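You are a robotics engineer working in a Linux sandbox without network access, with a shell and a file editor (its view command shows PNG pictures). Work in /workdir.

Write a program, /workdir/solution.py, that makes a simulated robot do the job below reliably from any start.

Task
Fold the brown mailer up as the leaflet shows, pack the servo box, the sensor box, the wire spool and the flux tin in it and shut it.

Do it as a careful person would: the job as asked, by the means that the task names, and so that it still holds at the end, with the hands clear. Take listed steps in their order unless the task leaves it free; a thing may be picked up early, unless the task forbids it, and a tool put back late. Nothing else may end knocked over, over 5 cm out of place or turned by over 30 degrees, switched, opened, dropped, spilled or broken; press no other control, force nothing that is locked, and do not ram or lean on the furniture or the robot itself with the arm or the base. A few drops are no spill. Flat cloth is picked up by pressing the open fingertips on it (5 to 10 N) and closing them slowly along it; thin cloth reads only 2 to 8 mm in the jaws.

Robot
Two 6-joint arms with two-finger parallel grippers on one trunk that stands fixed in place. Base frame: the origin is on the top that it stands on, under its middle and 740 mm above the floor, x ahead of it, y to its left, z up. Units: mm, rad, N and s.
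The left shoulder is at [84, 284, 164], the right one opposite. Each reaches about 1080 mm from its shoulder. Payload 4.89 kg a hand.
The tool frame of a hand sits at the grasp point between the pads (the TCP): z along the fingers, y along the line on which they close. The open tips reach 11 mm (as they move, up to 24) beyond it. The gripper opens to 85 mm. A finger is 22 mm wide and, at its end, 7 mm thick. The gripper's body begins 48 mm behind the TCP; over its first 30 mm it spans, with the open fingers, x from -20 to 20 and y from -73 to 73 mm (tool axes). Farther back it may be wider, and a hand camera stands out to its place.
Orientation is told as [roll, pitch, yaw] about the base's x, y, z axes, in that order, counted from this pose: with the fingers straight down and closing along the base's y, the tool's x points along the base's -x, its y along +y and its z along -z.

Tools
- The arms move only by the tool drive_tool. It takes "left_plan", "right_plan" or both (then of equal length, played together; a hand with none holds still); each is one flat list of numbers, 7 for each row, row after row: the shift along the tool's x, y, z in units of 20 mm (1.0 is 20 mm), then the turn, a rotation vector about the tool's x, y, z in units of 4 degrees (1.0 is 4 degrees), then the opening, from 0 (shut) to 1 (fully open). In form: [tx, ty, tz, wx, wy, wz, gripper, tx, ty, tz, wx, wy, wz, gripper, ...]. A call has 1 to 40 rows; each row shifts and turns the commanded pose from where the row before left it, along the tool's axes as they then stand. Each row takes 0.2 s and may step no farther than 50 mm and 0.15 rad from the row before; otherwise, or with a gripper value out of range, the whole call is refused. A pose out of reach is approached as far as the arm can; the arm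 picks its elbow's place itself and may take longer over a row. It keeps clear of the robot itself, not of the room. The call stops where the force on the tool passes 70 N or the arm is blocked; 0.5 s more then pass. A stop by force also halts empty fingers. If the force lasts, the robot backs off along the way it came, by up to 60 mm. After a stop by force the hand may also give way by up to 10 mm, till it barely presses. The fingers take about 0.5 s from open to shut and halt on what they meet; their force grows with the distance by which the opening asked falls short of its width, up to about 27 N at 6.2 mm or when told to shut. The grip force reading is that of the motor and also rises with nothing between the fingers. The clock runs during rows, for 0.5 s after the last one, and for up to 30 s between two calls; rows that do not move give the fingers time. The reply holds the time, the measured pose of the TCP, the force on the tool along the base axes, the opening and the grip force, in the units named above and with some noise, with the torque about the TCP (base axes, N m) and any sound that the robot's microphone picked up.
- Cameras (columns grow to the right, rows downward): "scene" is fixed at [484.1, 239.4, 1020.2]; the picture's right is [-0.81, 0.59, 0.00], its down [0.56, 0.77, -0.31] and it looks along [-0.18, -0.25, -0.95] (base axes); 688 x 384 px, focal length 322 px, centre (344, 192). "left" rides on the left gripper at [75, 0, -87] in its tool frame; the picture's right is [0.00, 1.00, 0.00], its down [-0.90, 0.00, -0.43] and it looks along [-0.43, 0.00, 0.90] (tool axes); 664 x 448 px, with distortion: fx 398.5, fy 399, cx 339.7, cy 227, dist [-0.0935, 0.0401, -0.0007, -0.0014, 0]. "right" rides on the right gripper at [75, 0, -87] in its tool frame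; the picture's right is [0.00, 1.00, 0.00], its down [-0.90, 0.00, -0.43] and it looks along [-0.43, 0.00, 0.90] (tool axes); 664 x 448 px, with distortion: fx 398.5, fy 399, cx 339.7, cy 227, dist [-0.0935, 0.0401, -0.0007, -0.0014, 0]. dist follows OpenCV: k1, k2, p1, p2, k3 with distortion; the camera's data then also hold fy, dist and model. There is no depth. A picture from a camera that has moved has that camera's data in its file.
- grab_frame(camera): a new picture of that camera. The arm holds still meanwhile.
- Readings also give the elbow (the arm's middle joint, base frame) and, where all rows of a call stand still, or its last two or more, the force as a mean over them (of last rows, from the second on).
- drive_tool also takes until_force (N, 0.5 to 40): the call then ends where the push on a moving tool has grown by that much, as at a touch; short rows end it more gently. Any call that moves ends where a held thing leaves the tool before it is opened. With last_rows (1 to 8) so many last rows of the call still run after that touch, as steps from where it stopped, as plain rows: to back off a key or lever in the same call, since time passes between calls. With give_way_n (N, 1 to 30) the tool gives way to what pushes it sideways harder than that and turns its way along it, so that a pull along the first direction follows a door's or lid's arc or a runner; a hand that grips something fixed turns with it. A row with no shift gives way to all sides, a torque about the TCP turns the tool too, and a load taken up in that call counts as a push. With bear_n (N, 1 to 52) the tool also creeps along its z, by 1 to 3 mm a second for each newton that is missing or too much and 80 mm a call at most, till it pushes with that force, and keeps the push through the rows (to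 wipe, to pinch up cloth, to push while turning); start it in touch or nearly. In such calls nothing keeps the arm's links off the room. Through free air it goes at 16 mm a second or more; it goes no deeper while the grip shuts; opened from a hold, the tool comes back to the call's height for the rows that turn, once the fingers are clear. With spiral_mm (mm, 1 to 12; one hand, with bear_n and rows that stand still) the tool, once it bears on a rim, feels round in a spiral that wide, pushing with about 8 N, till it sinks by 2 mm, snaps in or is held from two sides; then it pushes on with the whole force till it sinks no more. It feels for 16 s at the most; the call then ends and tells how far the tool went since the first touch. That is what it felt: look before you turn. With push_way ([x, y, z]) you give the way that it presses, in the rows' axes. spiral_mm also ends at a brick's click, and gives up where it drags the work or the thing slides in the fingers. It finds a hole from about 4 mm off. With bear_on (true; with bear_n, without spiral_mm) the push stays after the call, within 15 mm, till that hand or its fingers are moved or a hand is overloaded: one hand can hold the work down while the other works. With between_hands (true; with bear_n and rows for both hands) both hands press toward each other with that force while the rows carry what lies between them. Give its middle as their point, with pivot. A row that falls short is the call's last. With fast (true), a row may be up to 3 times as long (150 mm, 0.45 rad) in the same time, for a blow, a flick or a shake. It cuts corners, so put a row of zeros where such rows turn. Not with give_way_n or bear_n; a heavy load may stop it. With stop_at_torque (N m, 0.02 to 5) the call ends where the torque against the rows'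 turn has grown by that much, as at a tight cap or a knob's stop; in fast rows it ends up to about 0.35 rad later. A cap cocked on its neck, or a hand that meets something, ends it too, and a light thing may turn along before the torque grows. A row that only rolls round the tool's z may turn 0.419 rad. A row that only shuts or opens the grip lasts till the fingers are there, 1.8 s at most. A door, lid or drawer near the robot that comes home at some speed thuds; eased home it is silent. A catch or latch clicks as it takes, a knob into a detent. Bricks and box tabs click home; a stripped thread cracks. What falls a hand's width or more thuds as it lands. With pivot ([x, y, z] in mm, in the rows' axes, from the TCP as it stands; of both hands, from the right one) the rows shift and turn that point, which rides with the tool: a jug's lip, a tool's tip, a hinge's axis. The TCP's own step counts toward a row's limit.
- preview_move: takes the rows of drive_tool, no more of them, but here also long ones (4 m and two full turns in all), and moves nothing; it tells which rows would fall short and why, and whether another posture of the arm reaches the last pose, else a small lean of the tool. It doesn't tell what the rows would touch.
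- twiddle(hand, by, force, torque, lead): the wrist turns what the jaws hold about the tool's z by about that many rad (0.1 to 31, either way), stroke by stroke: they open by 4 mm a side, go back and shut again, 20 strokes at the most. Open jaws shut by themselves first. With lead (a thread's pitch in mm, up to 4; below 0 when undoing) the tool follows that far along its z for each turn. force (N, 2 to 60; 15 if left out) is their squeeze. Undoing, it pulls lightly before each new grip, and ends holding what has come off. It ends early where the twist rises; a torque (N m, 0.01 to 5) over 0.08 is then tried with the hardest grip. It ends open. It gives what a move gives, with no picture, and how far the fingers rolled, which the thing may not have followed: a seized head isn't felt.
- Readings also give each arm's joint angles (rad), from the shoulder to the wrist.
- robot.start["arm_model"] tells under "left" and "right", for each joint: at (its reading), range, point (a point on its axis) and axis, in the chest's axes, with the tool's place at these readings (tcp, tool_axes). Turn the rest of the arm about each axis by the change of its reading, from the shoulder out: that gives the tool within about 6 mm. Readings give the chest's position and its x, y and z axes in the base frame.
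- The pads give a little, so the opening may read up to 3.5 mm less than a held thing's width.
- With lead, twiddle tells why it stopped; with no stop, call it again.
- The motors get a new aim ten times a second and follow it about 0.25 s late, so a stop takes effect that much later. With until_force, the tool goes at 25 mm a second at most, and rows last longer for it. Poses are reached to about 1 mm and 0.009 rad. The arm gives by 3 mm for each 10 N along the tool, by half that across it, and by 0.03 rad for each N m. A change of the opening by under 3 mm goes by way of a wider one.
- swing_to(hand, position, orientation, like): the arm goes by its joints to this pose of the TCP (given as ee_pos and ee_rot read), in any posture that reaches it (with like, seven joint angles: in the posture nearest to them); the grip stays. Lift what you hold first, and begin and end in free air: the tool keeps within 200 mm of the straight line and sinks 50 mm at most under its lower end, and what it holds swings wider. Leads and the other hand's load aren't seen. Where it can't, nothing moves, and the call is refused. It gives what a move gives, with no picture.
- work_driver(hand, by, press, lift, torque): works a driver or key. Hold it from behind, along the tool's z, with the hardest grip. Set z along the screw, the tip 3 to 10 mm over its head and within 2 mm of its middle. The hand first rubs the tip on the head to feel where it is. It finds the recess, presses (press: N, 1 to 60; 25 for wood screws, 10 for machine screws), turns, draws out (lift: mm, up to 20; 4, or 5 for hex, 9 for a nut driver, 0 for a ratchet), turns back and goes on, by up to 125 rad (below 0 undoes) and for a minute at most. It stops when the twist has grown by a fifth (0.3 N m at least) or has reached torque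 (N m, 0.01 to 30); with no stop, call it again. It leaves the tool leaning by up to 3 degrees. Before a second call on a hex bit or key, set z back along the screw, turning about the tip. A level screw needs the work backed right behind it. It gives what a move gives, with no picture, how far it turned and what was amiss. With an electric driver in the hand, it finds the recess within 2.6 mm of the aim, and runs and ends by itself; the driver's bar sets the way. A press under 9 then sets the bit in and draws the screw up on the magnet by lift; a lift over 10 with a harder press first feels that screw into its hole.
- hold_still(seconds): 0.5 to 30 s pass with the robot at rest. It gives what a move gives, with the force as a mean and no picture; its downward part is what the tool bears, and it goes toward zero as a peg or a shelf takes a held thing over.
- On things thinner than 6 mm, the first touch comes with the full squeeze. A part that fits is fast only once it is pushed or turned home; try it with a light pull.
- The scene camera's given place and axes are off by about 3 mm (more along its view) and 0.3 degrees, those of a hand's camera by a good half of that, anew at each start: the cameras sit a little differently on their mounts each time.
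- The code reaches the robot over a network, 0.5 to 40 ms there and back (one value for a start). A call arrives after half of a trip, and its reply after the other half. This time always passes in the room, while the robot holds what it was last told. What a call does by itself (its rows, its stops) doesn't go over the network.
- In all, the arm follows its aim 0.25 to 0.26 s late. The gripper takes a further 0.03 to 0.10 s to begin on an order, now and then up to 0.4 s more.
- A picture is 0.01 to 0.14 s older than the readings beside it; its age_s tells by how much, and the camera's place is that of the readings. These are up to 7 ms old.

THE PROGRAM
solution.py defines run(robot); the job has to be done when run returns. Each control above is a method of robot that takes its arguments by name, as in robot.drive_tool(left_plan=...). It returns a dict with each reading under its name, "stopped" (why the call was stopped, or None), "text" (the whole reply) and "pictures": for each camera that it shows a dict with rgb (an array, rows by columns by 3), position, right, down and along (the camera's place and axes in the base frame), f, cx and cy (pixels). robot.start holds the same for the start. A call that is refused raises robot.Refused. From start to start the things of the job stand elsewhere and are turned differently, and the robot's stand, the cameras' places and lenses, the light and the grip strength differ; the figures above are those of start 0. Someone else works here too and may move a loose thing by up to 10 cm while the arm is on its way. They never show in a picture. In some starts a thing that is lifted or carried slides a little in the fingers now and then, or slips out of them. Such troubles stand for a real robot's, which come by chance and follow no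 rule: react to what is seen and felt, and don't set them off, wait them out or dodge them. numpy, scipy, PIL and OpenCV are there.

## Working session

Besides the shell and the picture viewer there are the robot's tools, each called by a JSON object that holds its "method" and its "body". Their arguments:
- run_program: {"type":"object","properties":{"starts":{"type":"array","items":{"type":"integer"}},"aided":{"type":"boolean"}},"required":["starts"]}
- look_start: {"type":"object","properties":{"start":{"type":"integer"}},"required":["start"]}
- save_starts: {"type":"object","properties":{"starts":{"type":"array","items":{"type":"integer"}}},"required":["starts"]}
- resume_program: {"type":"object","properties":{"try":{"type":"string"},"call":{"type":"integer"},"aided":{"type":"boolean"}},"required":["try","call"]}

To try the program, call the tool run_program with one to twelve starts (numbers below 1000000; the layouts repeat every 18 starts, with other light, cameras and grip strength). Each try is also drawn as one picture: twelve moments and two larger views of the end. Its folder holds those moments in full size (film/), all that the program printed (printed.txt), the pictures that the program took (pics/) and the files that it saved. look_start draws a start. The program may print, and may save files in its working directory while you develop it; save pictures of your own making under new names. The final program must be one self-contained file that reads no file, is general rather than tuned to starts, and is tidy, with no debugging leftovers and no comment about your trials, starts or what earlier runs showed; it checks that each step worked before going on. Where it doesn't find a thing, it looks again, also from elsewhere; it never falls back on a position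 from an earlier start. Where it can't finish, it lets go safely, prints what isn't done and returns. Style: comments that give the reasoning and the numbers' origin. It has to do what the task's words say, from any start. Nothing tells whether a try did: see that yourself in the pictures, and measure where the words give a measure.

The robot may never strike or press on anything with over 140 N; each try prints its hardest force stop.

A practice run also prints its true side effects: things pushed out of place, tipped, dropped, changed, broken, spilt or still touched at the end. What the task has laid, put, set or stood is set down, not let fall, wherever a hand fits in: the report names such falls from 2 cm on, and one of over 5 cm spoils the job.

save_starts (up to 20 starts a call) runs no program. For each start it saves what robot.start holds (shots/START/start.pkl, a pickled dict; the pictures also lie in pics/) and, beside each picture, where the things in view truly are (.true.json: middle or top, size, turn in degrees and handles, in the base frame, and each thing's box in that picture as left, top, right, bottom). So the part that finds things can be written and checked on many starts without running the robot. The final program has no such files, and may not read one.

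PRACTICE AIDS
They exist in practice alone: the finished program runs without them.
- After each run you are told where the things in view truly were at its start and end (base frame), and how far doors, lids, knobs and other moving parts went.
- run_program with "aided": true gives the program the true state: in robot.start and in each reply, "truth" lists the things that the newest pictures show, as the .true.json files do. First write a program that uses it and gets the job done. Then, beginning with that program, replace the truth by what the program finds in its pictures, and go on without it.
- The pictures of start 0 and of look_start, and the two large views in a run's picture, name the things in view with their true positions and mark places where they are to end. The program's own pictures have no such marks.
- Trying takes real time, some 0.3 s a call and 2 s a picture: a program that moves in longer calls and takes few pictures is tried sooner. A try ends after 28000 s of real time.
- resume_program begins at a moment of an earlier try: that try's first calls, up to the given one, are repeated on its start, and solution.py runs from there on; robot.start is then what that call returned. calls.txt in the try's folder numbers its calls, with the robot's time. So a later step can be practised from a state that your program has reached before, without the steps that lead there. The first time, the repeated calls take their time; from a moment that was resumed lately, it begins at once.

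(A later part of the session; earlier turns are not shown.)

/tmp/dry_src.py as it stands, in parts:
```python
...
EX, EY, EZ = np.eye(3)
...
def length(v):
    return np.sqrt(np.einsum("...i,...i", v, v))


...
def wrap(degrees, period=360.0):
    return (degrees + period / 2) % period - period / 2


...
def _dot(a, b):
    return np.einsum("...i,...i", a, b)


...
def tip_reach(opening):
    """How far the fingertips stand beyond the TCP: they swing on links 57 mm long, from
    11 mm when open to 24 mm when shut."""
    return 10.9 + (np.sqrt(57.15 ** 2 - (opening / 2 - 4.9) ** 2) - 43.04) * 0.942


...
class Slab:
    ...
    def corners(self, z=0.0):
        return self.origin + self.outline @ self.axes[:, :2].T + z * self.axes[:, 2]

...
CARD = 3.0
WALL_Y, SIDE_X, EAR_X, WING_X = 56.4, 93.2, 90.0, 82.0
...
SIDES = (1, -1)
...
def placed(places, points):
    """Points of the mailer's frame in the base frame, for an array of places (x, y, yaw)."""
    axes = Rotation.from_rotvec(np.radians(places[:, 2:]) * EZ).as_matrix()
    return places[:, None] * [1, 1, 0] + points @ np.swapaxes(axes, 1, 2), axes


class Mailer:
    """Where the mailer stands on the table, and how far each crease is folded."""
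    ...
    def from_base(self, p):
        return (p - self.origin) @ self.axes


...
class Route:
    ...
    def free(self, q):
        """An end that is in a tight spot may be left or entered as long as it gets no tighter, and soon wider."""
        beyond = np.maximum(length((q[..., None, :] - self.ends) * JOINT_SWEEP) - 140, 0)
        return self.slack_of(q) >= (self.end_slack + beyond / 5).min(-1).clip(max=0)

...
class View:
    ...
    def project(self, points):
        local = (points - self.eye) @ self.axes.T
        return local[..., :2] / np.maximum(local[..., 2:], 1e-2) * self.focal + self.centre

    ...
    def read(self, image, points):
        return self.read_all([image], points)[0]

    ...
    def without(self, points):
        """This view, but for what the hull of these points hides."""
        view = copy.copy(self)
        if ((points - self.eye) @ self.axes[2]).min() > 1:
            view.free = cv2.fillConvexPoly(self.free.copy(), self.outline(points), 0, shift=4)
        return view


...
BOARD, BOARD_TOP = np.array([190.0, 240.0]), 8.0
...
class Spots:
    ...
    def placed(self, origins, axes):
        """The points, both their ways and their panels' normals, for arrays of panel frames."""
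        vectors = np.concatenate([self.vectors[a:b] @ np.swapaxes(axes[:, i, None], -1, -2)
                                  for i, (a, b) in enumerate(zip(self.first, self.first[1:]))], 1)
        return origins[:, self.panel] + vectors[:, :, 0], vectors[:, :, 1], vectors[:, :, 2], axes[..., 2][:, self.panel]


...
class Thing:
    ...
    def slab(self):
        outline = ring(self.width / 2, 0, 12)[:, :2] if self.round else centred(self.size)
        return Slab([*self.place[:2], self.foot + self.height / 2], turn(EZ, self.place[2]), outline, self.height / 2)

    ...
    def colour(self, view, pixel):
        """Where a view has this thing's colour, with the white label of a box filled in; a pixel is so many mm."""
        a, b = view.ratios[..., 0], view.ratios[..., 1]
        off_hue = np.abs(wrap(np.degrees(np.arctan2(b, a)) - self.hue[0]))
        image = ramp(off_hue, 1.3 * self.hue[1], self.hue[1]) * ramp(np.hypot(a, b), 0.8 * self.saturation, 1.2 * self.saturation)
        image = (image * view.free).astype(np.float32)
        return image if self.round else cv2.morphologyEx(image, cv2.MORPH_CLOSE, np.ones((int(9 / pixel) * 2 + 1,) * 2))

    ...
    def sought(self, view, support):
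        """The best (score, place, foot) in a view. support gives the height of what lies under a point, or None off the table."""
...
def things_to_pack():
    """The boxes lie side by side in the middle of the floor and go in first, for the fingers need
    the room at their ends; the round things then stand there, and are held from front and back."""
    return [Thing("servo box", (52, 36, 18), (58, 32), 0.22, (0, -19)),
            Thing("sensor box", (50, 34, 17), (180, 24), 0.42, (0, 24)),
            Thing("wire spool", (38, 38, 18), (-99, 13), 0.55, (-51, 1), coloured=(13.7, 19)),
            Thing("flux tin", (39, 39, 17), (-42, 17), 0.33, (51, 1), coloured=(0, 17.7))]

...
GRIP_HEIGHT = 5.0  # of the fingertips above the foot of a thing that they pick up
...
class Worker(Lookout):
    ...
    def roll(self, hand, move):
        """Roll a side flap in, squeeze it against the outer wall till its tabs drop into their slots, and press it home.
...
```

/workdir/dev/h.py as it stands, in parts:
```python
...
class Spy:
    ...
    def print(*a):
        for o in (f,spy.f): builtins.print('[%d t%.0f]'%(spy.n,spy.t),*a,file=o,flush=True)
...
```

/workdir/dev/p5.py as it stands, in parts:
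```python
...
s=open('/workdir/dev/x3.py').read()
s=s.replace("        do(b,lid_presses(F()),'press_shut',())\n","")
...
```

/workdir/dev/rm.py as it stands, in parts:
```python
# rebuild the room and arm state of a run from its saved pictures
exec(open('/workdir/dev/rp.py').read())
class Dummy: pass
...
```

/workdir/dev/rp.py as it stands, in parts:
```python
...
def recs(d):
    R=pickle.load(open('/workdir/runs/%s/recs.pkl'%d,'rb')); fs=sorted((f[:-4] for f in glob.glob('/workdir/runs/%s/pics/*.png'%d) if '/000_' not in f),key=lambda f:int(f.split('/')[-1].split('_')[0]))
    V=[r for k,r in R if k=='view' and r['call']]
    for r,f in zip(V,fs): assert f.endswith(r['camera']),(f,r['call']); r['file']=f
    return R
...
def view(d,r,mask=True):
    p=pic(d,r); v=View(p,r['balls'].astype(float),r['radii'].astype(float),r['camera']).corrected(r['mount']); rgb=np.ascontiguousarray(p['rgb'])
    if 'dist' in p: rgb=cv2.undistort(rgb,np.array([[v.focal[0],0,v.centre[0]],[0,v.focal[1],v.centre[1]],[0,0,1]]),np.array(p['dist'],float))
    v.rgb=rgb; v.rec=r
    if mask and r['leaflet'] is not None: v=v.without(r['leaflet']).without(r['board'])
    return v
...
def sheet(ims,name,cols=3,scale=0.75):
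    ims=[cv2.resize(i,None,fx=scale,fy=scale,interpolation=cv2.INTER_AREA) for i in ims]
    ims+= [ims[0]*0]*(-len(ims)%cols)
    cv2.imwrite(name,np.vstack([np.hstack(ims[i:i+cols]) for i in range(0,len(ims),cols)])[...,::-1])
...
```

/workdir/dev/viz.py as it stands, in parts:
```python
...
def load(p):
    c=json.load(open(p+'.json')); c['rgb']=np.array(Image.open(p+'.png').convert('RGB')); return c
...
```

```bash
cd /workdir && cat src/58_things.py src/52_view.py
```

```text
# ---------------------------------------------------------------------------- the things to pack
def ring(radius, z, count=20):
    return np.array([radius * heading(angle) + z * EZ for angle in np.arange(count) * 360 / count])


def frame(half_x, half_y, z):
    corners = np.array(rectangle(-half_x, half_x, -half_y, half_y))
    points = np.linspace(corners, np.roll(corners, -1, 0), 6, endpoint=False).reshape(-1, 2)
    return np.column_stack([points, np.full(len(points), z)])


class Thing:
    """A small box or a round thing, known by its colour: a hue and a least saturation in the plane of a
    View's two ratios. Its marks are rings of points that have to show that colour, or must not."""

    def __init__(self, name, size, hue, saturation, spot, coloured=None):
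        self.name, self.size, self.hue, self.saturation, self.spot = name, np.array(size, float), hue, saturation, spot
        self.round, self.width, self.height = coloured is not None, size[0], size[2]
        self.place, self.foot, self.packed, self.missed_at = None, BOARD_TOP, False, np.full(2, np.inf)
        if self.round:  # only a ring of the top, between two radii, has the colour
            inner, outer = coloured
            marks = [(ring(outer - 1.5, self.height), 1), (ring(outer + 1.5, self.height), -1)]
            marks += [(ring(inner + 1.5, self.height), 1), (ring(inner - 1.5, self.height), -1)] * (inner > 0)
        else:
            marks = [(frame(*(self.size[:2] / 2 - 1.5 * sign), z), sign) for sign in SIDES for z in (0, self.height)]
        self.marks = np.vstack([points for points, _ in marks])
        self.signs = np.concatenate([np.full(len(points), sign) for points, sign in marks])

    def slab(self):
        outline = ring(self.width / 2, 0, 12)[:, :2] if self.round else centred(self.size)
        return Slab([*self.place[:2], self.foot + self.height / 2], turn(EZ, self.place[2]), outline, self.height / 2)

    def grips(self, leans=(0,)):
        """Ways to grip this thing, as (the camera's heading from the thing's own, lean toward it, width).
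        Only an upright grip over a box's length is of use in the mailer."""
        sides = [(camera, self.width) for camera in (range(0, 360, 20) if self.round else (90, -90))]
        sides += [(camera, self.size[1]) for camera in (0, 180) if any(leans) and not self.round]
        return [(camera, lean, width) for camera, width in sides for lean in leans]

    def gripped(self, camera, lean, width):
        """The tool's pose for a grip. Leaning pads reach past the middle, so that their lowest corners are there."""
        side = self.place[2] + camera
        R = tool_axes(side, lean, side)
        tips = np.r_[self.place[:2], self.foot + GRIP_HEIGHT + TIP[0] * abs(R[2, 0])] - 0.7 * TIP[0] * np.sign(lean) * heading(side)
        return tips - tip_reach(width) * R[:, 2], R

    def colour(self, view, pixel):
        """Where a view has this thing's colour, with the white label of a box filled in; a pixel is so many mm."""
        a, b = view.ratios[..., 0], view.ratios[..., 1]
        off_hue = np.abs(wrap(np.degrees(np.arctan2(b, a)) - self.hue[0]))
        image = ramp(off_hue, 1.3 * self.hue[1], self.hue[1]) * ramp(np.hypot(a, b), 0.8 * self.saturation, 1.2 * self.saturation)
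        image = (image * view.free).astype(np.float32)
        return image if self.round else cv2.morphologyEx(image, cv2.MORPH_CLOSE, np.ones((int(9 / pixel) * 2 + 1,) * 2))

    def scores(self, view, image, points):
        """For arrays of marks: the share of the coloured ones that show the colour, less that of the others."""
        values, free = view.read_all([image, view.free], points)
        shares = [(values * free)[..., side].sum(-1) / np.maximum(free[..., side].sum(-1), 0.6 * side.sum())
                  for side in (self.signs > 0, self.signs < 0)]
        return shares[0] - shares[1]

    def sought(self, view, support):
        """The best (score, place, foot) in a view. support gives the height of what lies under a point, or None off the table."""
        def on_plane(pixel, z):
            ray = (pixel - view.centre) / view.focal @ view.axes[:2] + view.axes[2]
            return view.eye + ray * (z - view.eye[2]) / min(ray[2], -0.05)

        pixel = length(on_plane(view.centre, self.height) - view.eye) / view.focal[0]
        image, best = self.colour(view, pixel), (0.0, None, None)
        _, _, sizes, middles = cv2.connectedComponentsWithStats((image > 0.5).astype(np.uint8))
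        blobs = [i for i in np.argsort(-sizes[:, 4]) if i and sizes[i, 4] * pixel ** 2 > 80]
        for middle in middles[blobs[:5]]:
            foot = support(on_plane(middle, self.height + CARD))
            if foot is None:
                continue
            start = on_plane(middle, foot + self.height * (1 if self.round else 0.6))[:2]
            places = [np.r_[start, yaw] for yaw in ([0] if self.round else range(0, 180, 45))]
            for blur in (3.0, 0.8):
                soft = cv2.GaussianBlur(image, (0, 0), max(blur / pixel, 0.5))
                score, place = max((climb(lambda p: self.scores(view, soft, placed(p, self.marks)[0] + foot * EZ), place,
                                          blur * np.array([1, 1, 0 if self.round else 3]), 2)[::-1] for place in places),
                                   key=lambda found: found[0])
                places = [place]
            best = max(best, (score, place, foot), key=lambda found: found[0])
        return best

    def slide_in(self, view, p, R):
        """How far this thing lies off the middle of the fingers that hold it, along the tool's x."""
        image, slides = self.colour(view, 0.3), np.arange(-14, 14.1, 0.5)
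        marks = p + (tip_reach(self.width) + GRIP_HEIGHT) * R[:, 2] + self.marks @ np.array([R[:, 1], R[:, 0], -R[:, 2]])
        scores = self.scores(view, cv2.GaussianBlur(image, (0, 0), 3), marks + slides[:, None, None] * R[:, 0])
        return slides[np.argmax(scores - 0.005 * np.abs(slides))]


def things_to_pack():
    """The boxes lie side by side in the middle of the floor and go in first, for the fingers need
    the room at their ends; the round things then stand there, and are held from front and back."""
    return [Thing("servo box", (52, 36, 18), (58, 32), 0.22, (0, -19)),
            Thing("sensor box", (50, 34, 17), (180, 24), 0.42, (0, 24)),
            Thing("wire spool", (38, 38, 18), (-99, 13), 0.55, (-51, 1), coloured=(13.7, 19)),
            Thing("flux tin", (39, 39, 17), (-42, 17), 0.33, (51, 1), coloured=(0, 17.7))]

# ---------------------------------------------------------------------------- pictures
MAST_BALLS = np.vstack([MAST_FOOT, [(*(POLE_START + t * POLE_WAY), POLE_RADIUS) for t in np.arange(0, 1100, 22.0)]])


def ramp(values, low, high):
    return np.clip((values - low) / (high - low), 0, 1)


def hidden(eye, rays, balls, radii):
    """Which unit rays from an eye meet one of the balls. Those round the eye itself are left out."""
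    offsets = balls - eye
    far = length(offsets) > radii + 14
    return (rays @ offsets[far].T > np.sqrt(_dot(offsets, offsets) - np.minimum(radii, length(offsets)) ** 2 + 1e-6)[far]).any(-1)


class View:
    """A picture without its lens's distortion and its colour cast, sorted by colour.

    Colours are told by two logarithmic ratios, which do not change with brightness. Against the robot's own
    grey parts, green over red and blue over green read about (0.16, -0.04) on the table and
    (-0.15, -0.22) on card; the packing board is a little richer than card."""

    def __init__(self, picture, balls, radii, camera):
        self.camera, self.eye = camera, np.array(picture["position"], float)
        self.axes = np.array([picture[name] for name in ("right", "down", "along")], float)
        self.focal = np.array([picture["f"], picture.get("fy", picture["f"])], float)
        self.centre = np.array([picture["cx"], picture["cy"]]) - 0.5
        rgb = np.ascontiguousarray(picture["rgb"][..., :3])
        if "dist" in picture:
            lens = np.array([[self.focal[0], 0, self.centre[0]], [0, self.focal[1], self.centre[1]], [0, 0, 1]])
            rgb = cv2.undistort(rgb, lens, np.array(picture["dist"], float))
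        self.size = rgb.shape[1::-1]
        balls, radii = np.vstack([balls, MAST_BALLS[:, :3]]), np.r_[radii, MAST_BALLS[:, 3]]
        rays = self.rays(4)
        self.free = 1 - self.enlarged(hidden(self.eye, rays, balls, radii + 4))
        self.free[[0, 1, -2, -1]], self.free[:, [0, 1, -2, -1]] = 0, 0
        logs = np.log(cv2.GaussianBlur(rgb.astype(np.float32), (0, 0), 0.8) + 4)
        ratios = np.diff(logs, axis=2)
        grey = self.enlarged(hidden(self.eye, rays, balls[:-len(MAST_BALLS)], 0.55 * radii[:-len(MAST_BALLS)])) > 0.5
        self.ratios = ratios - (np.median(ratios[grey], 0) if grey.sum() > 300 else 0)
        self.light = logs.mean(2) - 4
        a, b = self.ratios[..., 0], self.ratios[..., 1]
        warmth, off_hue = -0.56 * a - 0.83 * b, np.abs(0.83 * a - 0.56 * b)
        self.brown = ramp(warmth, 0.07, 0.19) * ramp(off_hue - 0.25 * warmth, 0.14, 0.06) * ramp(warmth, 0.85, 0.7)
        self.green = ramp(a, 0.05, 0.11) * ramp(b - 0.5 * a, 0.04, -0.02)
        # Cut edges show their flutes, so they stand out from the card behind them by contrast.
        mean, square = [cv2.GaussianBlur(self.light ** power, (0, 0), np.clip(1.1 * self.focal[0] / self.eye[2], 1.2, 3))
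                        for power in (1, 2)]
        self.contrast = np.sqrt(np.abs(square - mean ** 2))

    def corrected(self, offset):
        """This view with its camera shifted (mm) and turned (degrees), both in its own axes."""
        view = copy.copy(self)
        view.eye, view.axes = self.eye + offset[:3] @ self.axes, self.axes @ turn(offset[3:] @ self.axes, 1).T
        return view

    def rays(self, step):
        """Unit rays through the middles of blocks of pixels."""
        columns, rows = [(np.arange(n // step) + 0.5) * n / (n // step) - 0.5 for n in self.size]
        pixels = (np.stack(np.meshgrid(columns, rows), -1) - self.centre) / self.focal
        return unit(pixels @ self.axes[:2] + self.axes[2])

    def enlarged(self, blocks):
        return cv2.resize(blocks.astype(np.float32), self.size)

    def project(self, points):
        local = (points - self.eye) @ self.axes.T
        return local[..., :2] / np.maximum(local[..., 2:], 1e-2) * self.focal + self.centre

    def read_all(self, images, points):
        """The values of some images where these points appear, 0 outside of them."""
        pixels = self.project(points).clip(-9, 4000).astype(np.float32)
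        count = pixels[..., 0].size
        rows = np.resize(pixels, (count // 1000 + 1, 1000, 2))
        return [cv2.remap(image.astype(np.float32, copy=False), rows, None, cv2.INTER_LINEAR).ravel()[:count].reshape(pixels.shape[:-1])
                for image in images]

    def read(self, image, points):
        return self.read_all([image], points)[0]

    def read_card(self, points):
        return self.read_all([self.brown, self.contrast, self.free], points)

    def outline(self, points):
        """The hull of some points' images, for OpenCV's drawing with 4 bits of fraction."""
        return cv2.convexHull(np.round(16 * self.project(points).clip(-4000, 4000)).astype(np.int32))

    def without(self, points):
        """This view, but for what the hull of these points hides."""
        view = copy.copy(self)
        if ((points - self.eye) @ self.axes[2]).min() > 1:
            view.free = cv2.fillConvexPoly(self.free.copy(), self.outline(points), 0, shift=4)
        return view
```

```bash
cd /workdir && cat > /tmp/a.py <<'EOF'
exec(open('/workdir/dev/rp.py').read())
ims=[]
for d,cs in (('057_start89',(372,396,398,400,421,429,431)),('055_start87',(493,500)),('055_start63',(386,439)),('055_start71',(381,))):
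  for k,r in recs(d):
    if k=='view' and (r['call'] in cs):
        v=view(d,r,False); im=(v.rgb*(0.6+0.4*v.free[...,None])).astype(np.uint8)
        cv2.putText(im,d[-2:]+' '+str(r['call']),(5,25),0,0.9,(255,255,0),2); ims.append(cv2.resize(im,(664,448)))
sheet(ims,'/tmp/s.png',4,0.6)
EOF
python3 /tmp/a.py
```

```text
(no output)
```

View /tmp/s.png

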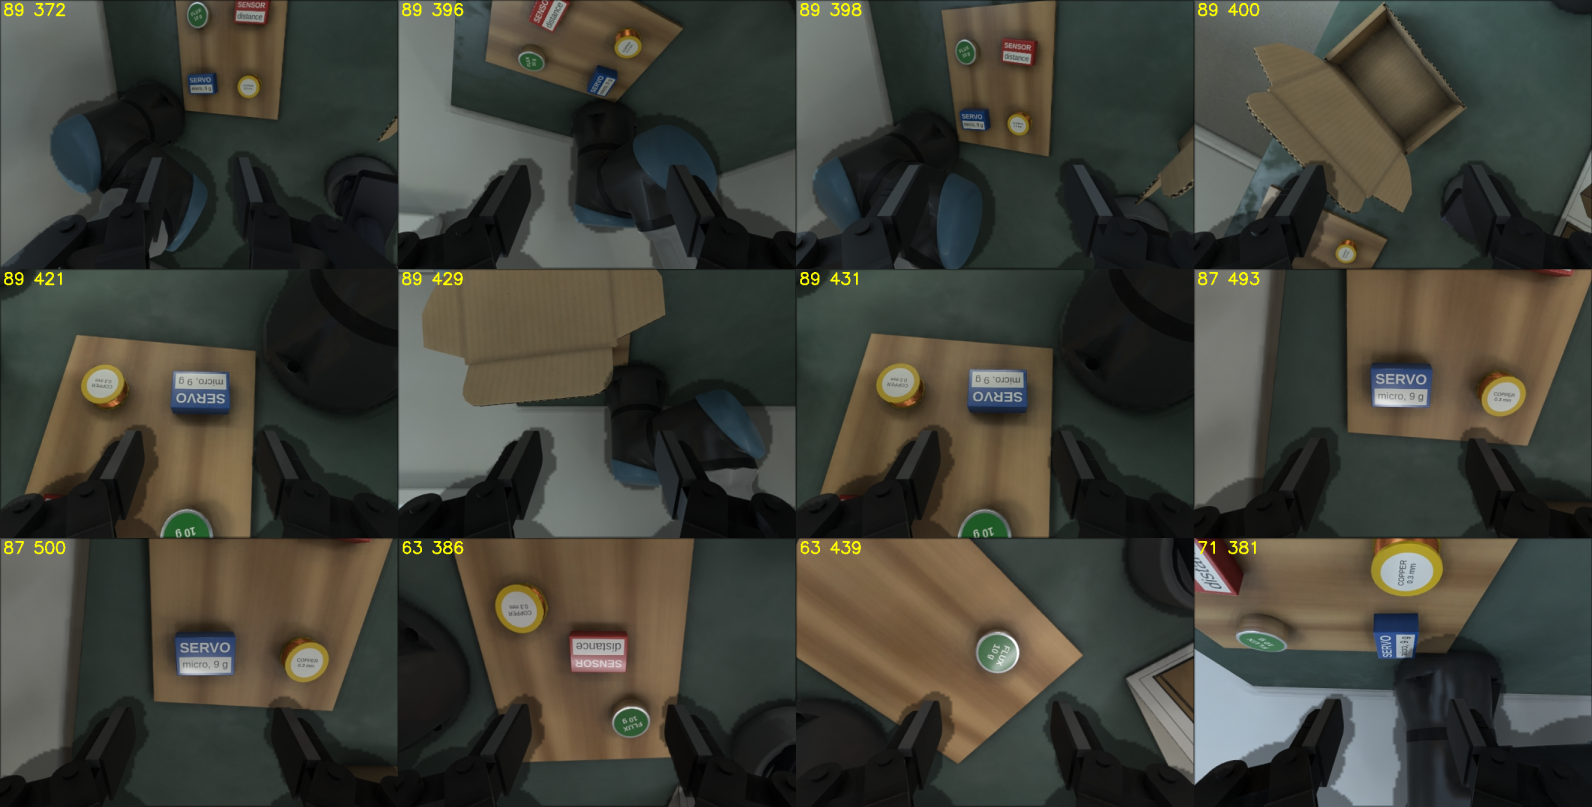

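```bash
cd /workdir && cat > /tmp/a.py <<'EOF'
exec(open('/workdir/dev/rp.py').read())
ims=[]
TH={t.name[:4]:t for t in things_to_pack()}
for d,n,cs in (('057_start89','serv',(372,396,398,421)),('055_start87','serv',(493,)),('055_start63','sens',(386,)),('055_start63','flux',(439,)),('055_start71','serv',(381,))):
  for k,r in recs(d):
    if k=='view' and (r['call'] in cs):
        v=view(d,r,False); t=TH[n]
        T=[x for x in r['truth'] if x['name']==t.name]
        w=v.without(r['leaflet'])
        print(d,r['call'],t.sought(v,lambda p:8.0),t.sought(w,lambda p:8.0)[0],T and (T[0]['centre'],T[0]['yaw']))
        im=np.dstack([t.colour(w,0.6)*255,w.free*80,w.free*80]).astype(np.uint8)
        cv2.putText(im,d[-2:]+' '+str(r['call']),(5,25),0,0.9,(255,255,0),2); ims.append(cv2.resize(im,(664,448)))
sheet(ims,'/tmp/s.png',4,0.55)
EOF
python3 /tmp/a.py
```

```text
057_start89 372 (np.float64(0.41582707564036053), array([146.3, 292.7,  97.8]), 8.0) 0.41582707564036053 ([146.0, 293.0, 17.0], -83.0)
057_start89 396 (np.float64(0.344464729654295), array([141.9, 291.1,  98.1]), 8.0) 0.344464729654295 ([143.0, 291.0, 17.0], -82.0)
057_start89 398 (np.float64(0.32359294096628827), array([142.4, 291. ,  97.8]), 8.0) 0.32359294096628827 ([143.0, 291.0, 17.0], -82.0)
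057_start89 421 (np.float64(0.4149655103683472), array([141.9, 290.9,  97.5]), 8.0) 0.4149655103683472 ([143.0, 291.0, 17.0], -82.0)
055_start87 493 (np.float64(0.4033383925755819), array([ 475.4, -537.6,  150.9]), 8.0) 0.4033383925755819 ([476.0, -533.0, 17.0], 152.0)
055_start63 386 (np.float64(0.2400201956431071), array([106.7, 215.9,  94.8]), 8.0) 0.2400201956431071 ([101.0, 215.0, 17.0], 94.0)
055_start63 439 (np.float64(0.401856455206871), array([ 31.2, 176.8,   0. ]), 8.0) 0.401856455206871 ([32.0, 177.0, 17.0], 117.0)
055_start71 381 (np.float64(0.363002231500436), array([148.4, 277.4, 100.2]), 8.0) 0.363002231500436 ([146.0, 293.0, 17.0], -83.0)
```

View /tmp/s.png

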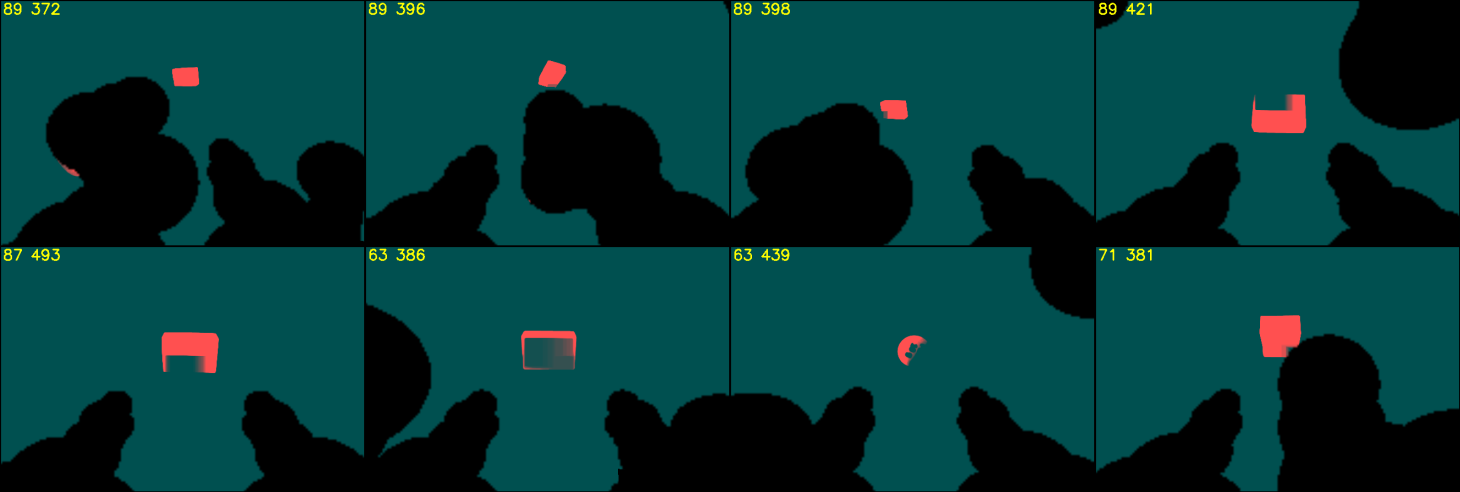

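```bash
cd /workdir && cat > dev/evthings.py <<'EOF'
# evthings.py cache | eval : thing detection against truth on the views where note_things was called
exec(open('/workdir/dev/rp.py').read())
import re
def cases(pat):
    for dd in sorted(glob.glob('/workdir/runs/'+pat)):
        d=dd.split('/')[-1]
        try: R=recs(d); log=open(dd+'/log.txt').read()
        except Exception: continue
        calls={int(m[1]) for m in re.finditer(r'things (\d+) ',log)}
        J=[r for k,r in R if k=='judge']
        V=[r for k,r in R if k=='view']; boards=[r['board'] for r in V if r['board'] is not None]; leafs=[r['leaflet'] for r in V if r['leaflet'] is not None]
        T={}
        for r in V:
            for t in r['truth']: T[t['name']]=t
            if r['call'] in calls and boards: yield d,r,dict(T),boards[-1],leafs[-1]
out=[]
for d,r,T,board,leaf in cases(sys.argv[1]):
    v=view(d,r,False).without(leaf); m=T.get('brown mailer'); m=m and Mailer(*m['centre'][:2],m['yaw']); seen={t['name'] for t in r['truth']}
    def support(p):
        if m and (np.abs(m.from_base(p)[:2])<[SIDE_X,WALL_Y]).all(): return CARD
        if cv2.pointPolygonTest(board[:,:2].astype('f4'),(float(p[0]),float(p[1])),True)>-3: return BOARD_TOP
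        return 0.0 if length(p[:2])<900 else None
    for t in things_to_pack():
        s,p,f=t.sought(v,support); tr=T.get(t.name); vis=0; e=(np.nan,np.nan)
        if tr:
            t.place=np.r_[tr['centre'][:2],tr['yaw']]; t.foot=tr['centre'][2]-t.height/2; sl=t.slab()
            vis=v.read(v.free,sl.corners(sl.half)).mean()*(t.name in seen)
            if p is not None: e=(length(p[:2]-t.place[:2]),0 if t.round else abs(wrap(p[2]-t.place[2],180)))
        out.append((d,r['call'],r['camera'],t.name,float(s),float(vis),*e,float(length(v.eye-tr['centre'])) if tr else 0))
pickle.dump(out,open(sys.argv[2],'wb'))
EOF
cat > dev/evthings_sum.py <<'EOF'
import pickle,sys,numpy as np
th=float(sys.argv[1]); O=sum([pickle.load(open(f,'rb')) for f in sys.argv[2:]],[])
for n in ('servo box','sensor box','wire spool','flux tin'):
  for lo,hi in ((0,280),(280,700),(700,3000)):
    A=np.array([o[4:] for o in O if o[3]==n and o[1]>25 and lo<o[8]<=hi or o[3]==n and lo==700 and o[2]=='scene']); 
    if not len(A): continue
    full=A[:,1]>0.99; f=A[:,0]>th
    print(n,lo,'full',full.sum(),'missed',(full&~f).sum(),'found',f.sum(),'score pct',np.round(np.percentile(A[full,0],[2,10,50]),2),'err',np.round(np.nanpercentile(A[f,2],[50,95,100]),1) if f.any() else '',np.round(np.nanpercentile(A[f,3],[50,95,100]),1) if f.any() else '')
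for o in O:
    if o[4]>th and (o[6]>(5 if o[1]>25 else 14) or o[7]>8): print('WRONG',o[:4],np.round(o[4:],2))
print('best far-off scores',sorted([round(o[4],2) for o in O if o[6]>25])[-12:])
EOF
time python3 dev/evthings.py '05[5-7]_*' /tmp/ev0.pkl && python3 dev/evthings_sum.py 0.42 /tmp/ev0.pkl
```

```text
servo box 0 full 85 missed 5 found 99 score pct [0.39 0.46 0.53] err [0.9 2.  8.1] [0.4 1.1 1.4]
servo box 280 full 27 missed 10 found 18 score pct [0.  0.  0.5] err [1.  1.9 2.4] [0.2 0.9 1.2]
servo box 700 full 22 missed 17 found 5 score pct [0.16 0.17 0.25] err [3.5 4.  4.1] [0.8 2.5 2.9]
sensor box 0 full 74 missed 3 found 91 score pct [0.36 0.5  0.54] err [ 0.8  1.7 15.9] [0.5 1.2 1.6]
sensor box 280 full 37 missed 9 found 31 score pct [0.   0.06 0.49] err [0.9 2.7 3.4] [0.5 1.2 2.2]
sensor box 700 full 21 missed 20 found 1 score pct [0.14 0.18 0.28] err [10.1 10.1 10.1] [0.2 0.2 0.2]
wire spool 0 full 100 missed 1 found 102 score pct [0.55 0.58 0.73] err [0.9 1.9 2.7] [0. 0. 0.]
wire spool 280 full 54 missed 7 found 48 score pct [0.   0.06 0.58] err [1.2 2.6 3. ] [0. 0. 0.]
wire spool 700 full 22 missed 22 found 4 score pct [0.   0.   0.13] err [6.7 7.4 7.5] [0. 0. 0.]
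flux tin 0 full 83 missed 3 found 99 score pct [0.41 0.44 0.64] err [0.9 1.9 2.6] [0. 0. 0.]
flux tin 280 full 48 missed 14 found 39 score pct [0.   0.21 0.54] err [1.1 3.  3.9] [0. 0. 0.]
flux tin 700 full 22 missed 19 found 5 score pct [0.06 0.16 0.33] err [ 2.8 11.1 11.4] [0. 0. 0.]
WRONG ('055_start71', 411, 'right', 'sensor box') [  0.58   0.75  15.88   0.6  217.75]
WRONG ('055_start71', 474, 'right', 'servo box') [  0.44   0.75   7.33   0.   246.82]
WRONG ('056_start75', 523, 'left', 'servo box') [  0.45   0.94   8.14   0.4  250.96]
WRONG ('057_start89', 526, 'right', 'servo box') [  0.48   0.77   7.26   0.4  251.63]
best far-off scores [0.1, 0.11, 0.11, 0.13, 0.15, 0.15, 0.17, 0.17, 0.17, 0.19, 0.23, 0.26]
real	0m48.515s
user	0m35.252s
sys	0m0.766s
```

```bash
cd /workdir && cp -r src dev/src_1530 && grep -n "def placed" -A8 src/*.py && cat > /tmp/e.py <<'EOF'
from dev.sub import *
f='src/58_things.py'
sub(f,'''    points = np.linspace(corners, np.roll(corners, -1, 0), 6, endpoint=False).reshape(-1, 2)
    return np.column_stack([points, np.full(len(points), z)])
''','''    points = np.linspace(corners, np.roll(corners, -1, 0), 12)[1:-1].reshape(-1, 2)
    return np.column_stack([points, np.full(len(points), z)])
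''')
sub(f,"for sign in SIDES for z in (0, self.height)]","for sign in SIDES]")
sub(f,"- 1.5 * sign), z), sign)","- 1.5 * sign), self.height), sign)")
sub(f,'''        self.signs = np.concatenate([np.full(len(points), sign) for points, sign in marks])
''','''        self.signs = np.concatenate([np.full(len(points), sign) for points, sign in marks])
        beyond = np.abs(self.marks[:, :2]) - self.size[:2] / 2
        self.outward = np.sign(self.marks) * np.eye(3)[beyond.argmax(1)] * (not self.round)
''')
sub(f,'''    def scores(self, view, image, points):
        """For arrays of marks: the share of the coloured ones that show the colour, less that of the others."""
''','''    def scores(self, view, image, feet, axes):
        """For arrays of poses: the share of the coloured marks that show the colour, less that of the others.
        Where a side of a box faces the camera, the colour ends at its lower edge."""
        points, outward = feet[:, None] + self.marks @ np.swapaxes(axes, 1, 2), self.outward @ np.swapaxes(axes, 1, 2)
        points = points - (_dot(outward, view.eye - points) > 0)[..., None] * self.height * axes[:, None, :, 2]
''')
sub(f,'''self.scores(view, soft, placed(p, self.marks)[0] + foot * EZ), place,''','''self.scores(view, soft, p * [1, 1, 0] + foot * EZ, placed(p, EZ[None])[1]), place,''')
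sub(f,'''        marks = p + (tip_reach(self.width) + GRIP_HEIGHT) * R[:, 2] + self.marks @ np.array([R[:, 1], R[:, 0], -R[:, 2]])
        scores = self.scores(view, cv2.GaussianBlur(image, (0, 0), 3), marks + slides[:, None, None] * R[:, 0])
''','''        feet = p + (tip_reach(self.width) + GRIP_HEIGHT) * R[:, 2] + np.outer(slides, R[:, 0])
        scores = self.scores(view, cv2.GaussianBlur(image, (0, 0), 3), feet, R[None, :, [1, 0, 2]] * [1, 1, -1])
''')
EOF
PYTHONPATH=. python3 /tmp/e.py; python3 -c "
import numpy as np; R=np.arange(9).reshape(3,3); print(R[None,:,[1,0,2]])"; python3 dev/evthings.py '05[5-7]_*' /tmp/ev1.pkl && python3 dev/evthings_sum.py 0.42 /tmp/ev1.pkl
```

```text
src/30_mailer.py:150:def placed(places, points):
src/30_mailer.py-151-    """Points of the mailer's frame in the base frame, for an array of places (x, y, yaw)."""
src/30_mailer.py-152-    axes = Rotation.from_rotvec(np.radians(places[:, 2:]) * EZ).as_matrix()
src/30_mailer.py-153-    return places[:, None] * [1, 1, 0] + points @ np.swapaxes(axes, 1, 2), axes
src/30_mailer.py-154-
src/30_mailer.py-155-
src/30_mailer.py-156-class Mailer:
src/30_mailer.py-157-    """Where the mailer stands on the table, and how far each crease is folded."""
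src/30_mailer.py-158-
--
src/56_fit.py:70:    def placed(self, origins, axes):
src/56_fit.py-71-        """The points, both their ways and their panels' normals, for arrays of panel frames."""
src/56_fit.py-72-        vectors = np.concatenate([self.vectors[a:b] @ np.swapaxes(axes[:, i, None], -1, -2)
src/56_fit.py-73-                                  for i, (a, b) in enumerate(zip(self.first, self.first[1:]))], 1)
src/56_fit.py-74-        return origins[:, self.panel] + vectors[:, :, 0], vectors[:, :, 1], vectors[:, :, 2], axes[..., 2][:, self.panel]
src/56_fit.py-75-
src/56_fit.py-76-
src/56_fit.py-77-def _rim_spots(spacing):
src/56_fit.py-78-    rows = []
[[[1 0 2]
  [4 3 5]
  [7 6 8]]]
servo box 0 full 85 missed 0 found 105 score pct [0.67 0.75 0.91] err [ 0.9  2.2 11.2] [ 0.3  1.3 89.1]
servo box 280 full 27 missed 4 found 31 score pct [0.   0.   0.82] err [  1.    3.4 986.4] [ 0.4  1.4 72.9]
servo box 700 full 22 missed 14 found 11 score pct [0.22 0.23 0.34] err [4.  8.8 9.2] [0.8 1.6 2.2]
sensor box 0 full 74 missed 0 found 96 score pct [0.7  0.83 0.9 ] err [ 0.8  1.6 16.4] [0.5 1.9 3. ]
sensor box 280 full 37 missed 6 found 39 score pct [0.   0.08 0.81] err [ 0.9  4.7 20.8] [ 0.6 11.2 89.1]
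sensor box 700 full 21 missed 13 found 11 score pct [0.24 0.26 0.31] err [ 5.  10.2 10.6] [1.1 1.4 1.4]
wire spool 0 full 100 missed 1 found 102 score pct [0.55 0.58 0.73] err [0.9 1.9 2.7] [0. 0. 0.]
wire spool 280 full 54 missed 7 found 48 score pct [0.   0.06 0.58] err [1.2 2.6 3. ] [0. 0. 0.]
wire spool 700 full 22 missed 22 found 4 score pct [0.   0.   0.13] err [6.7 7.4 7.5] [0. 0. 0.]
flux tin 0 full 83 missed 3 found 99 score pct [0.41 0.44 0.64] err [0.9 1.9 2.6] [0. 0. 0.]
flux tin 280 full 48 missed 14 found 39 score pct [0.   0.21 0.54] err [1.1 3.  3.9] [0. 0. 0.]
flux tin 700 full 22 missed 19 found 5 score pct [0.06 0.16 0.33] err [ 2.8 11.1 11.4] [0. 0. 0.]
WRONG ('055_start71', 394, 'right', 'sensor box') [  0.7    0.5   10.45  89.1  300.17]
WRONG ('055_start71', 408, 'right', 'sensor box') [  0.76   1.    16.37   3.   186.74]
WRONG ('055_start71', 474, 'right', 'servo box') [  0.53   0.75  11.16  89.1  246.82]
WRONG ('056_start101', 7, 'left', 'sensor box') [5.7000e-01 5.0000e-01 4.1700e+00 1.8800e+01 6.7856e+02]
WRONG ('056_start79', 442, 'right', 'servo box') [4.3000e-01 0.0000e+00 9.8642e+02 7.2900e+01 4.7199e+02]
WRONG ('056_start91', 0, 'right', 'sensor box') [5.0000e-01 2.5000e-01 1.2280e+01 8.6500e+01 4.8383e+02]
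WRONG ('056_start91', 458, 'right', 'sensor box') [  0.51   0.5   20.84  83.2  318.1 ]
best far-off scores [0.21, 0.22, 0.23, 0.24, 0.24, 0.24, 0.25, 0.28, 0.29, 0.31, 0.37, 0.43]
```

```bash
cd /workdir && cat > /tmp/a.py <<'EOF'
exec(open('/workdir/dev/rp.py').read())
ims=[]
TH={t.name:t for t in things_to_pack()}
O=pickle.load(open(sys.argv[1],'rb'))
sel=[o for o in O if o[4]>0.5 and o[6]>5 and o[1]>25]+[o for o in O if o[5]>0.99 and o[4]<0.45 and o[1]>25 and o[2]!='scene' and o[4]>0.1][::2]
for o in sel[:16]:
  d=o[0]
  for k,r in recs(d):
    if k=='view' and r['call']==o[1] and r['camera']==o[2]:
        v=view(d,r,False); t=TH[o[3]]; w=v.without(r['leaflet'])
        T=[x for x in r['truth'] if x['name']==t.name][0]; c=v.project(np.array(T['centre'])); h=int(70*400/o[8])
        im=(v.rgb*(0.6+0.4*w.free[...,None])).astype(np.uint8); m=np.dstack([t.colour(w,o[8]/400)*255]*3).astype(np.uint8)
        im=np.hstack([cv2.resize(cv2.getRectSubPix(i,(2*h,2*h),tuple(map(float,c))),(200,200)) for i in (im,m)])
        cv2.putText(im,'%s %d %.2f'%(d[-2:],o[1],o[4]),(5,15),0,0.5,(255,255,0),1); ims.append(im)
sheet(ims,'/tmp/s.png',4,1)
EOF
python3 /tmp/a.py /tmp/ev1.pkl
```

```text
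(no output)
```

View /tmp/s.png

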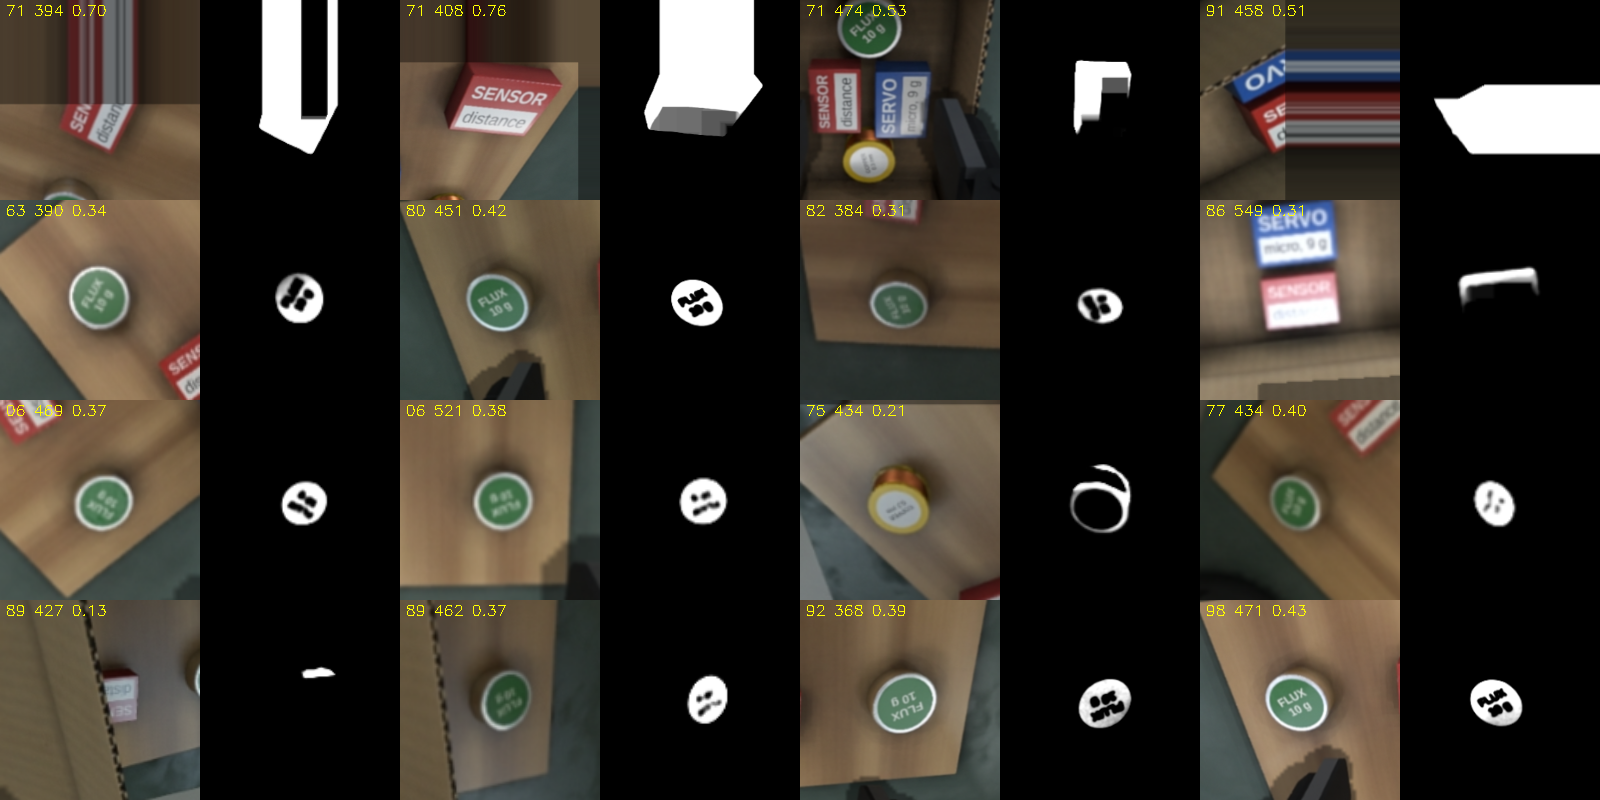

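```bash
cd /workdir && cat > /tmp/e.py <<'EOF'
from dev.sub import *
f='src/58_things.py'
sub(f,"coloured=(0, 17.7))]","coloured=(0, 16.7))]")
sub(f,'''        shares = [(values * free)[..., side].sum(-1) / np.maximum(free[..., side].sum(-1), 0.6 * side.sum())
''','''        shares = [(values * free)[..., side].sum(-1) / np.maximum(free[..., side].sum(-1), 0.8 * side.sum())
''')
EOF
PYTHONPATH=. python3 /tmp/e.py; (python3 dev/evthings.py '05[0-4]_*' /tmp/ev2.pkl &) ; python3 dev/evthings.py '05[5-7]_*' /tmp/ev1.pkl; sleep 8; python3 dev/evthings_sum.py 0.55 /tmp/ev1.pkl /tmp/ev2.pkl; grep -n "things 408\|things 411\|things 394" runs/055_start71/log.txt
```

```text
servo box 0 full 159 missed 2 found 184 score pct [0.67 0.75 0.91] err [0.8 1.8 3.9] [0.4 1.4 5.3]
servo box 280 full 76 missed 5 found 78 score pct [0.   0.58 0.76] err [ 1.2  2.4 18.7] [0.4 1.3 3.1]
servo box 700 full 42 missed 34 found 12 score pct [0.22 0.23 0.31] err [3.8 8.7 9.2] [0.6 0.8 0.8]
sensor box 0 full 129 missed 0 found 164 score pct [0.66 0.81 0.9 ] err [0.7 1.6 2.6] [0.5 1.9 3.9]
sensor box 280 full 97 missed 9 found 110 score pct [0.   0.57 0.83] err [0.8 1.8 3.3] [0.5 2.4 3.5]
sensor box 700 full 41 missed 38 found 4 score pct [0.24 0.25 0.37] err [6.3 9.5 9.8] [0.2 0.5 0.6]
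wire spool 0 full 179 missed 8 found 177 score pct [0.49 0.58 0.73] err [0.8 1.9 2.7] [0. 0. 0.]
wire spool 280 full 134 missed 69 found 68 score pct [0.   0.43 0.55] err [0.8 2.3 3. ] [0. 0. 0.]
wire spool 700 full 45 missed 45 found 0 score pct [0.   0.   0.15] err  
flux tin 0 full 157 missed 4 found 174 score pct [0.55 0.75 0.92] err [0.8 1.6 2.3] [0. 0. 0.]
flux tin 280 full 129 missed 12 found 127 score pct [0.   0.6  0.88] err [1.  1.9 3.2] [0. 0. 0.]
flux tin 700 full 43 missed 33 found 14 score pct [0.1  0.16 0.45] err [ 3.4 10.7 11.9] [0. 0. 0.]
WRONG ('056_start101', 7, 'left', 'sensor box') [5.9000e-01 5.0000e-01 4.1200e+00 1.8800e+01 6.7856e+02]
WRONG ('052_start62', 561, 'left', 'servo box') [  0.57   1.    18.69   3.1  453.18]
best far-off scores [0.27, 0.28, 0.29, 0.29, 0.31, 0.31, 0.32, 0.32, 0.32, 0.32, 0.34, 0.36]
124:[394 t827]     things 394 right serv MISSED sens MISSED wire [-0.7  0.   0.   0. ] flux [-1.3 -0.   0.  -0.5]
126:[408 t850]     things 408 right serv [-1.  -0.1  0.5  0. ]
128:[411 t854]     things 411 right serv [-0.1 -0.1  0.5  0. ]
```

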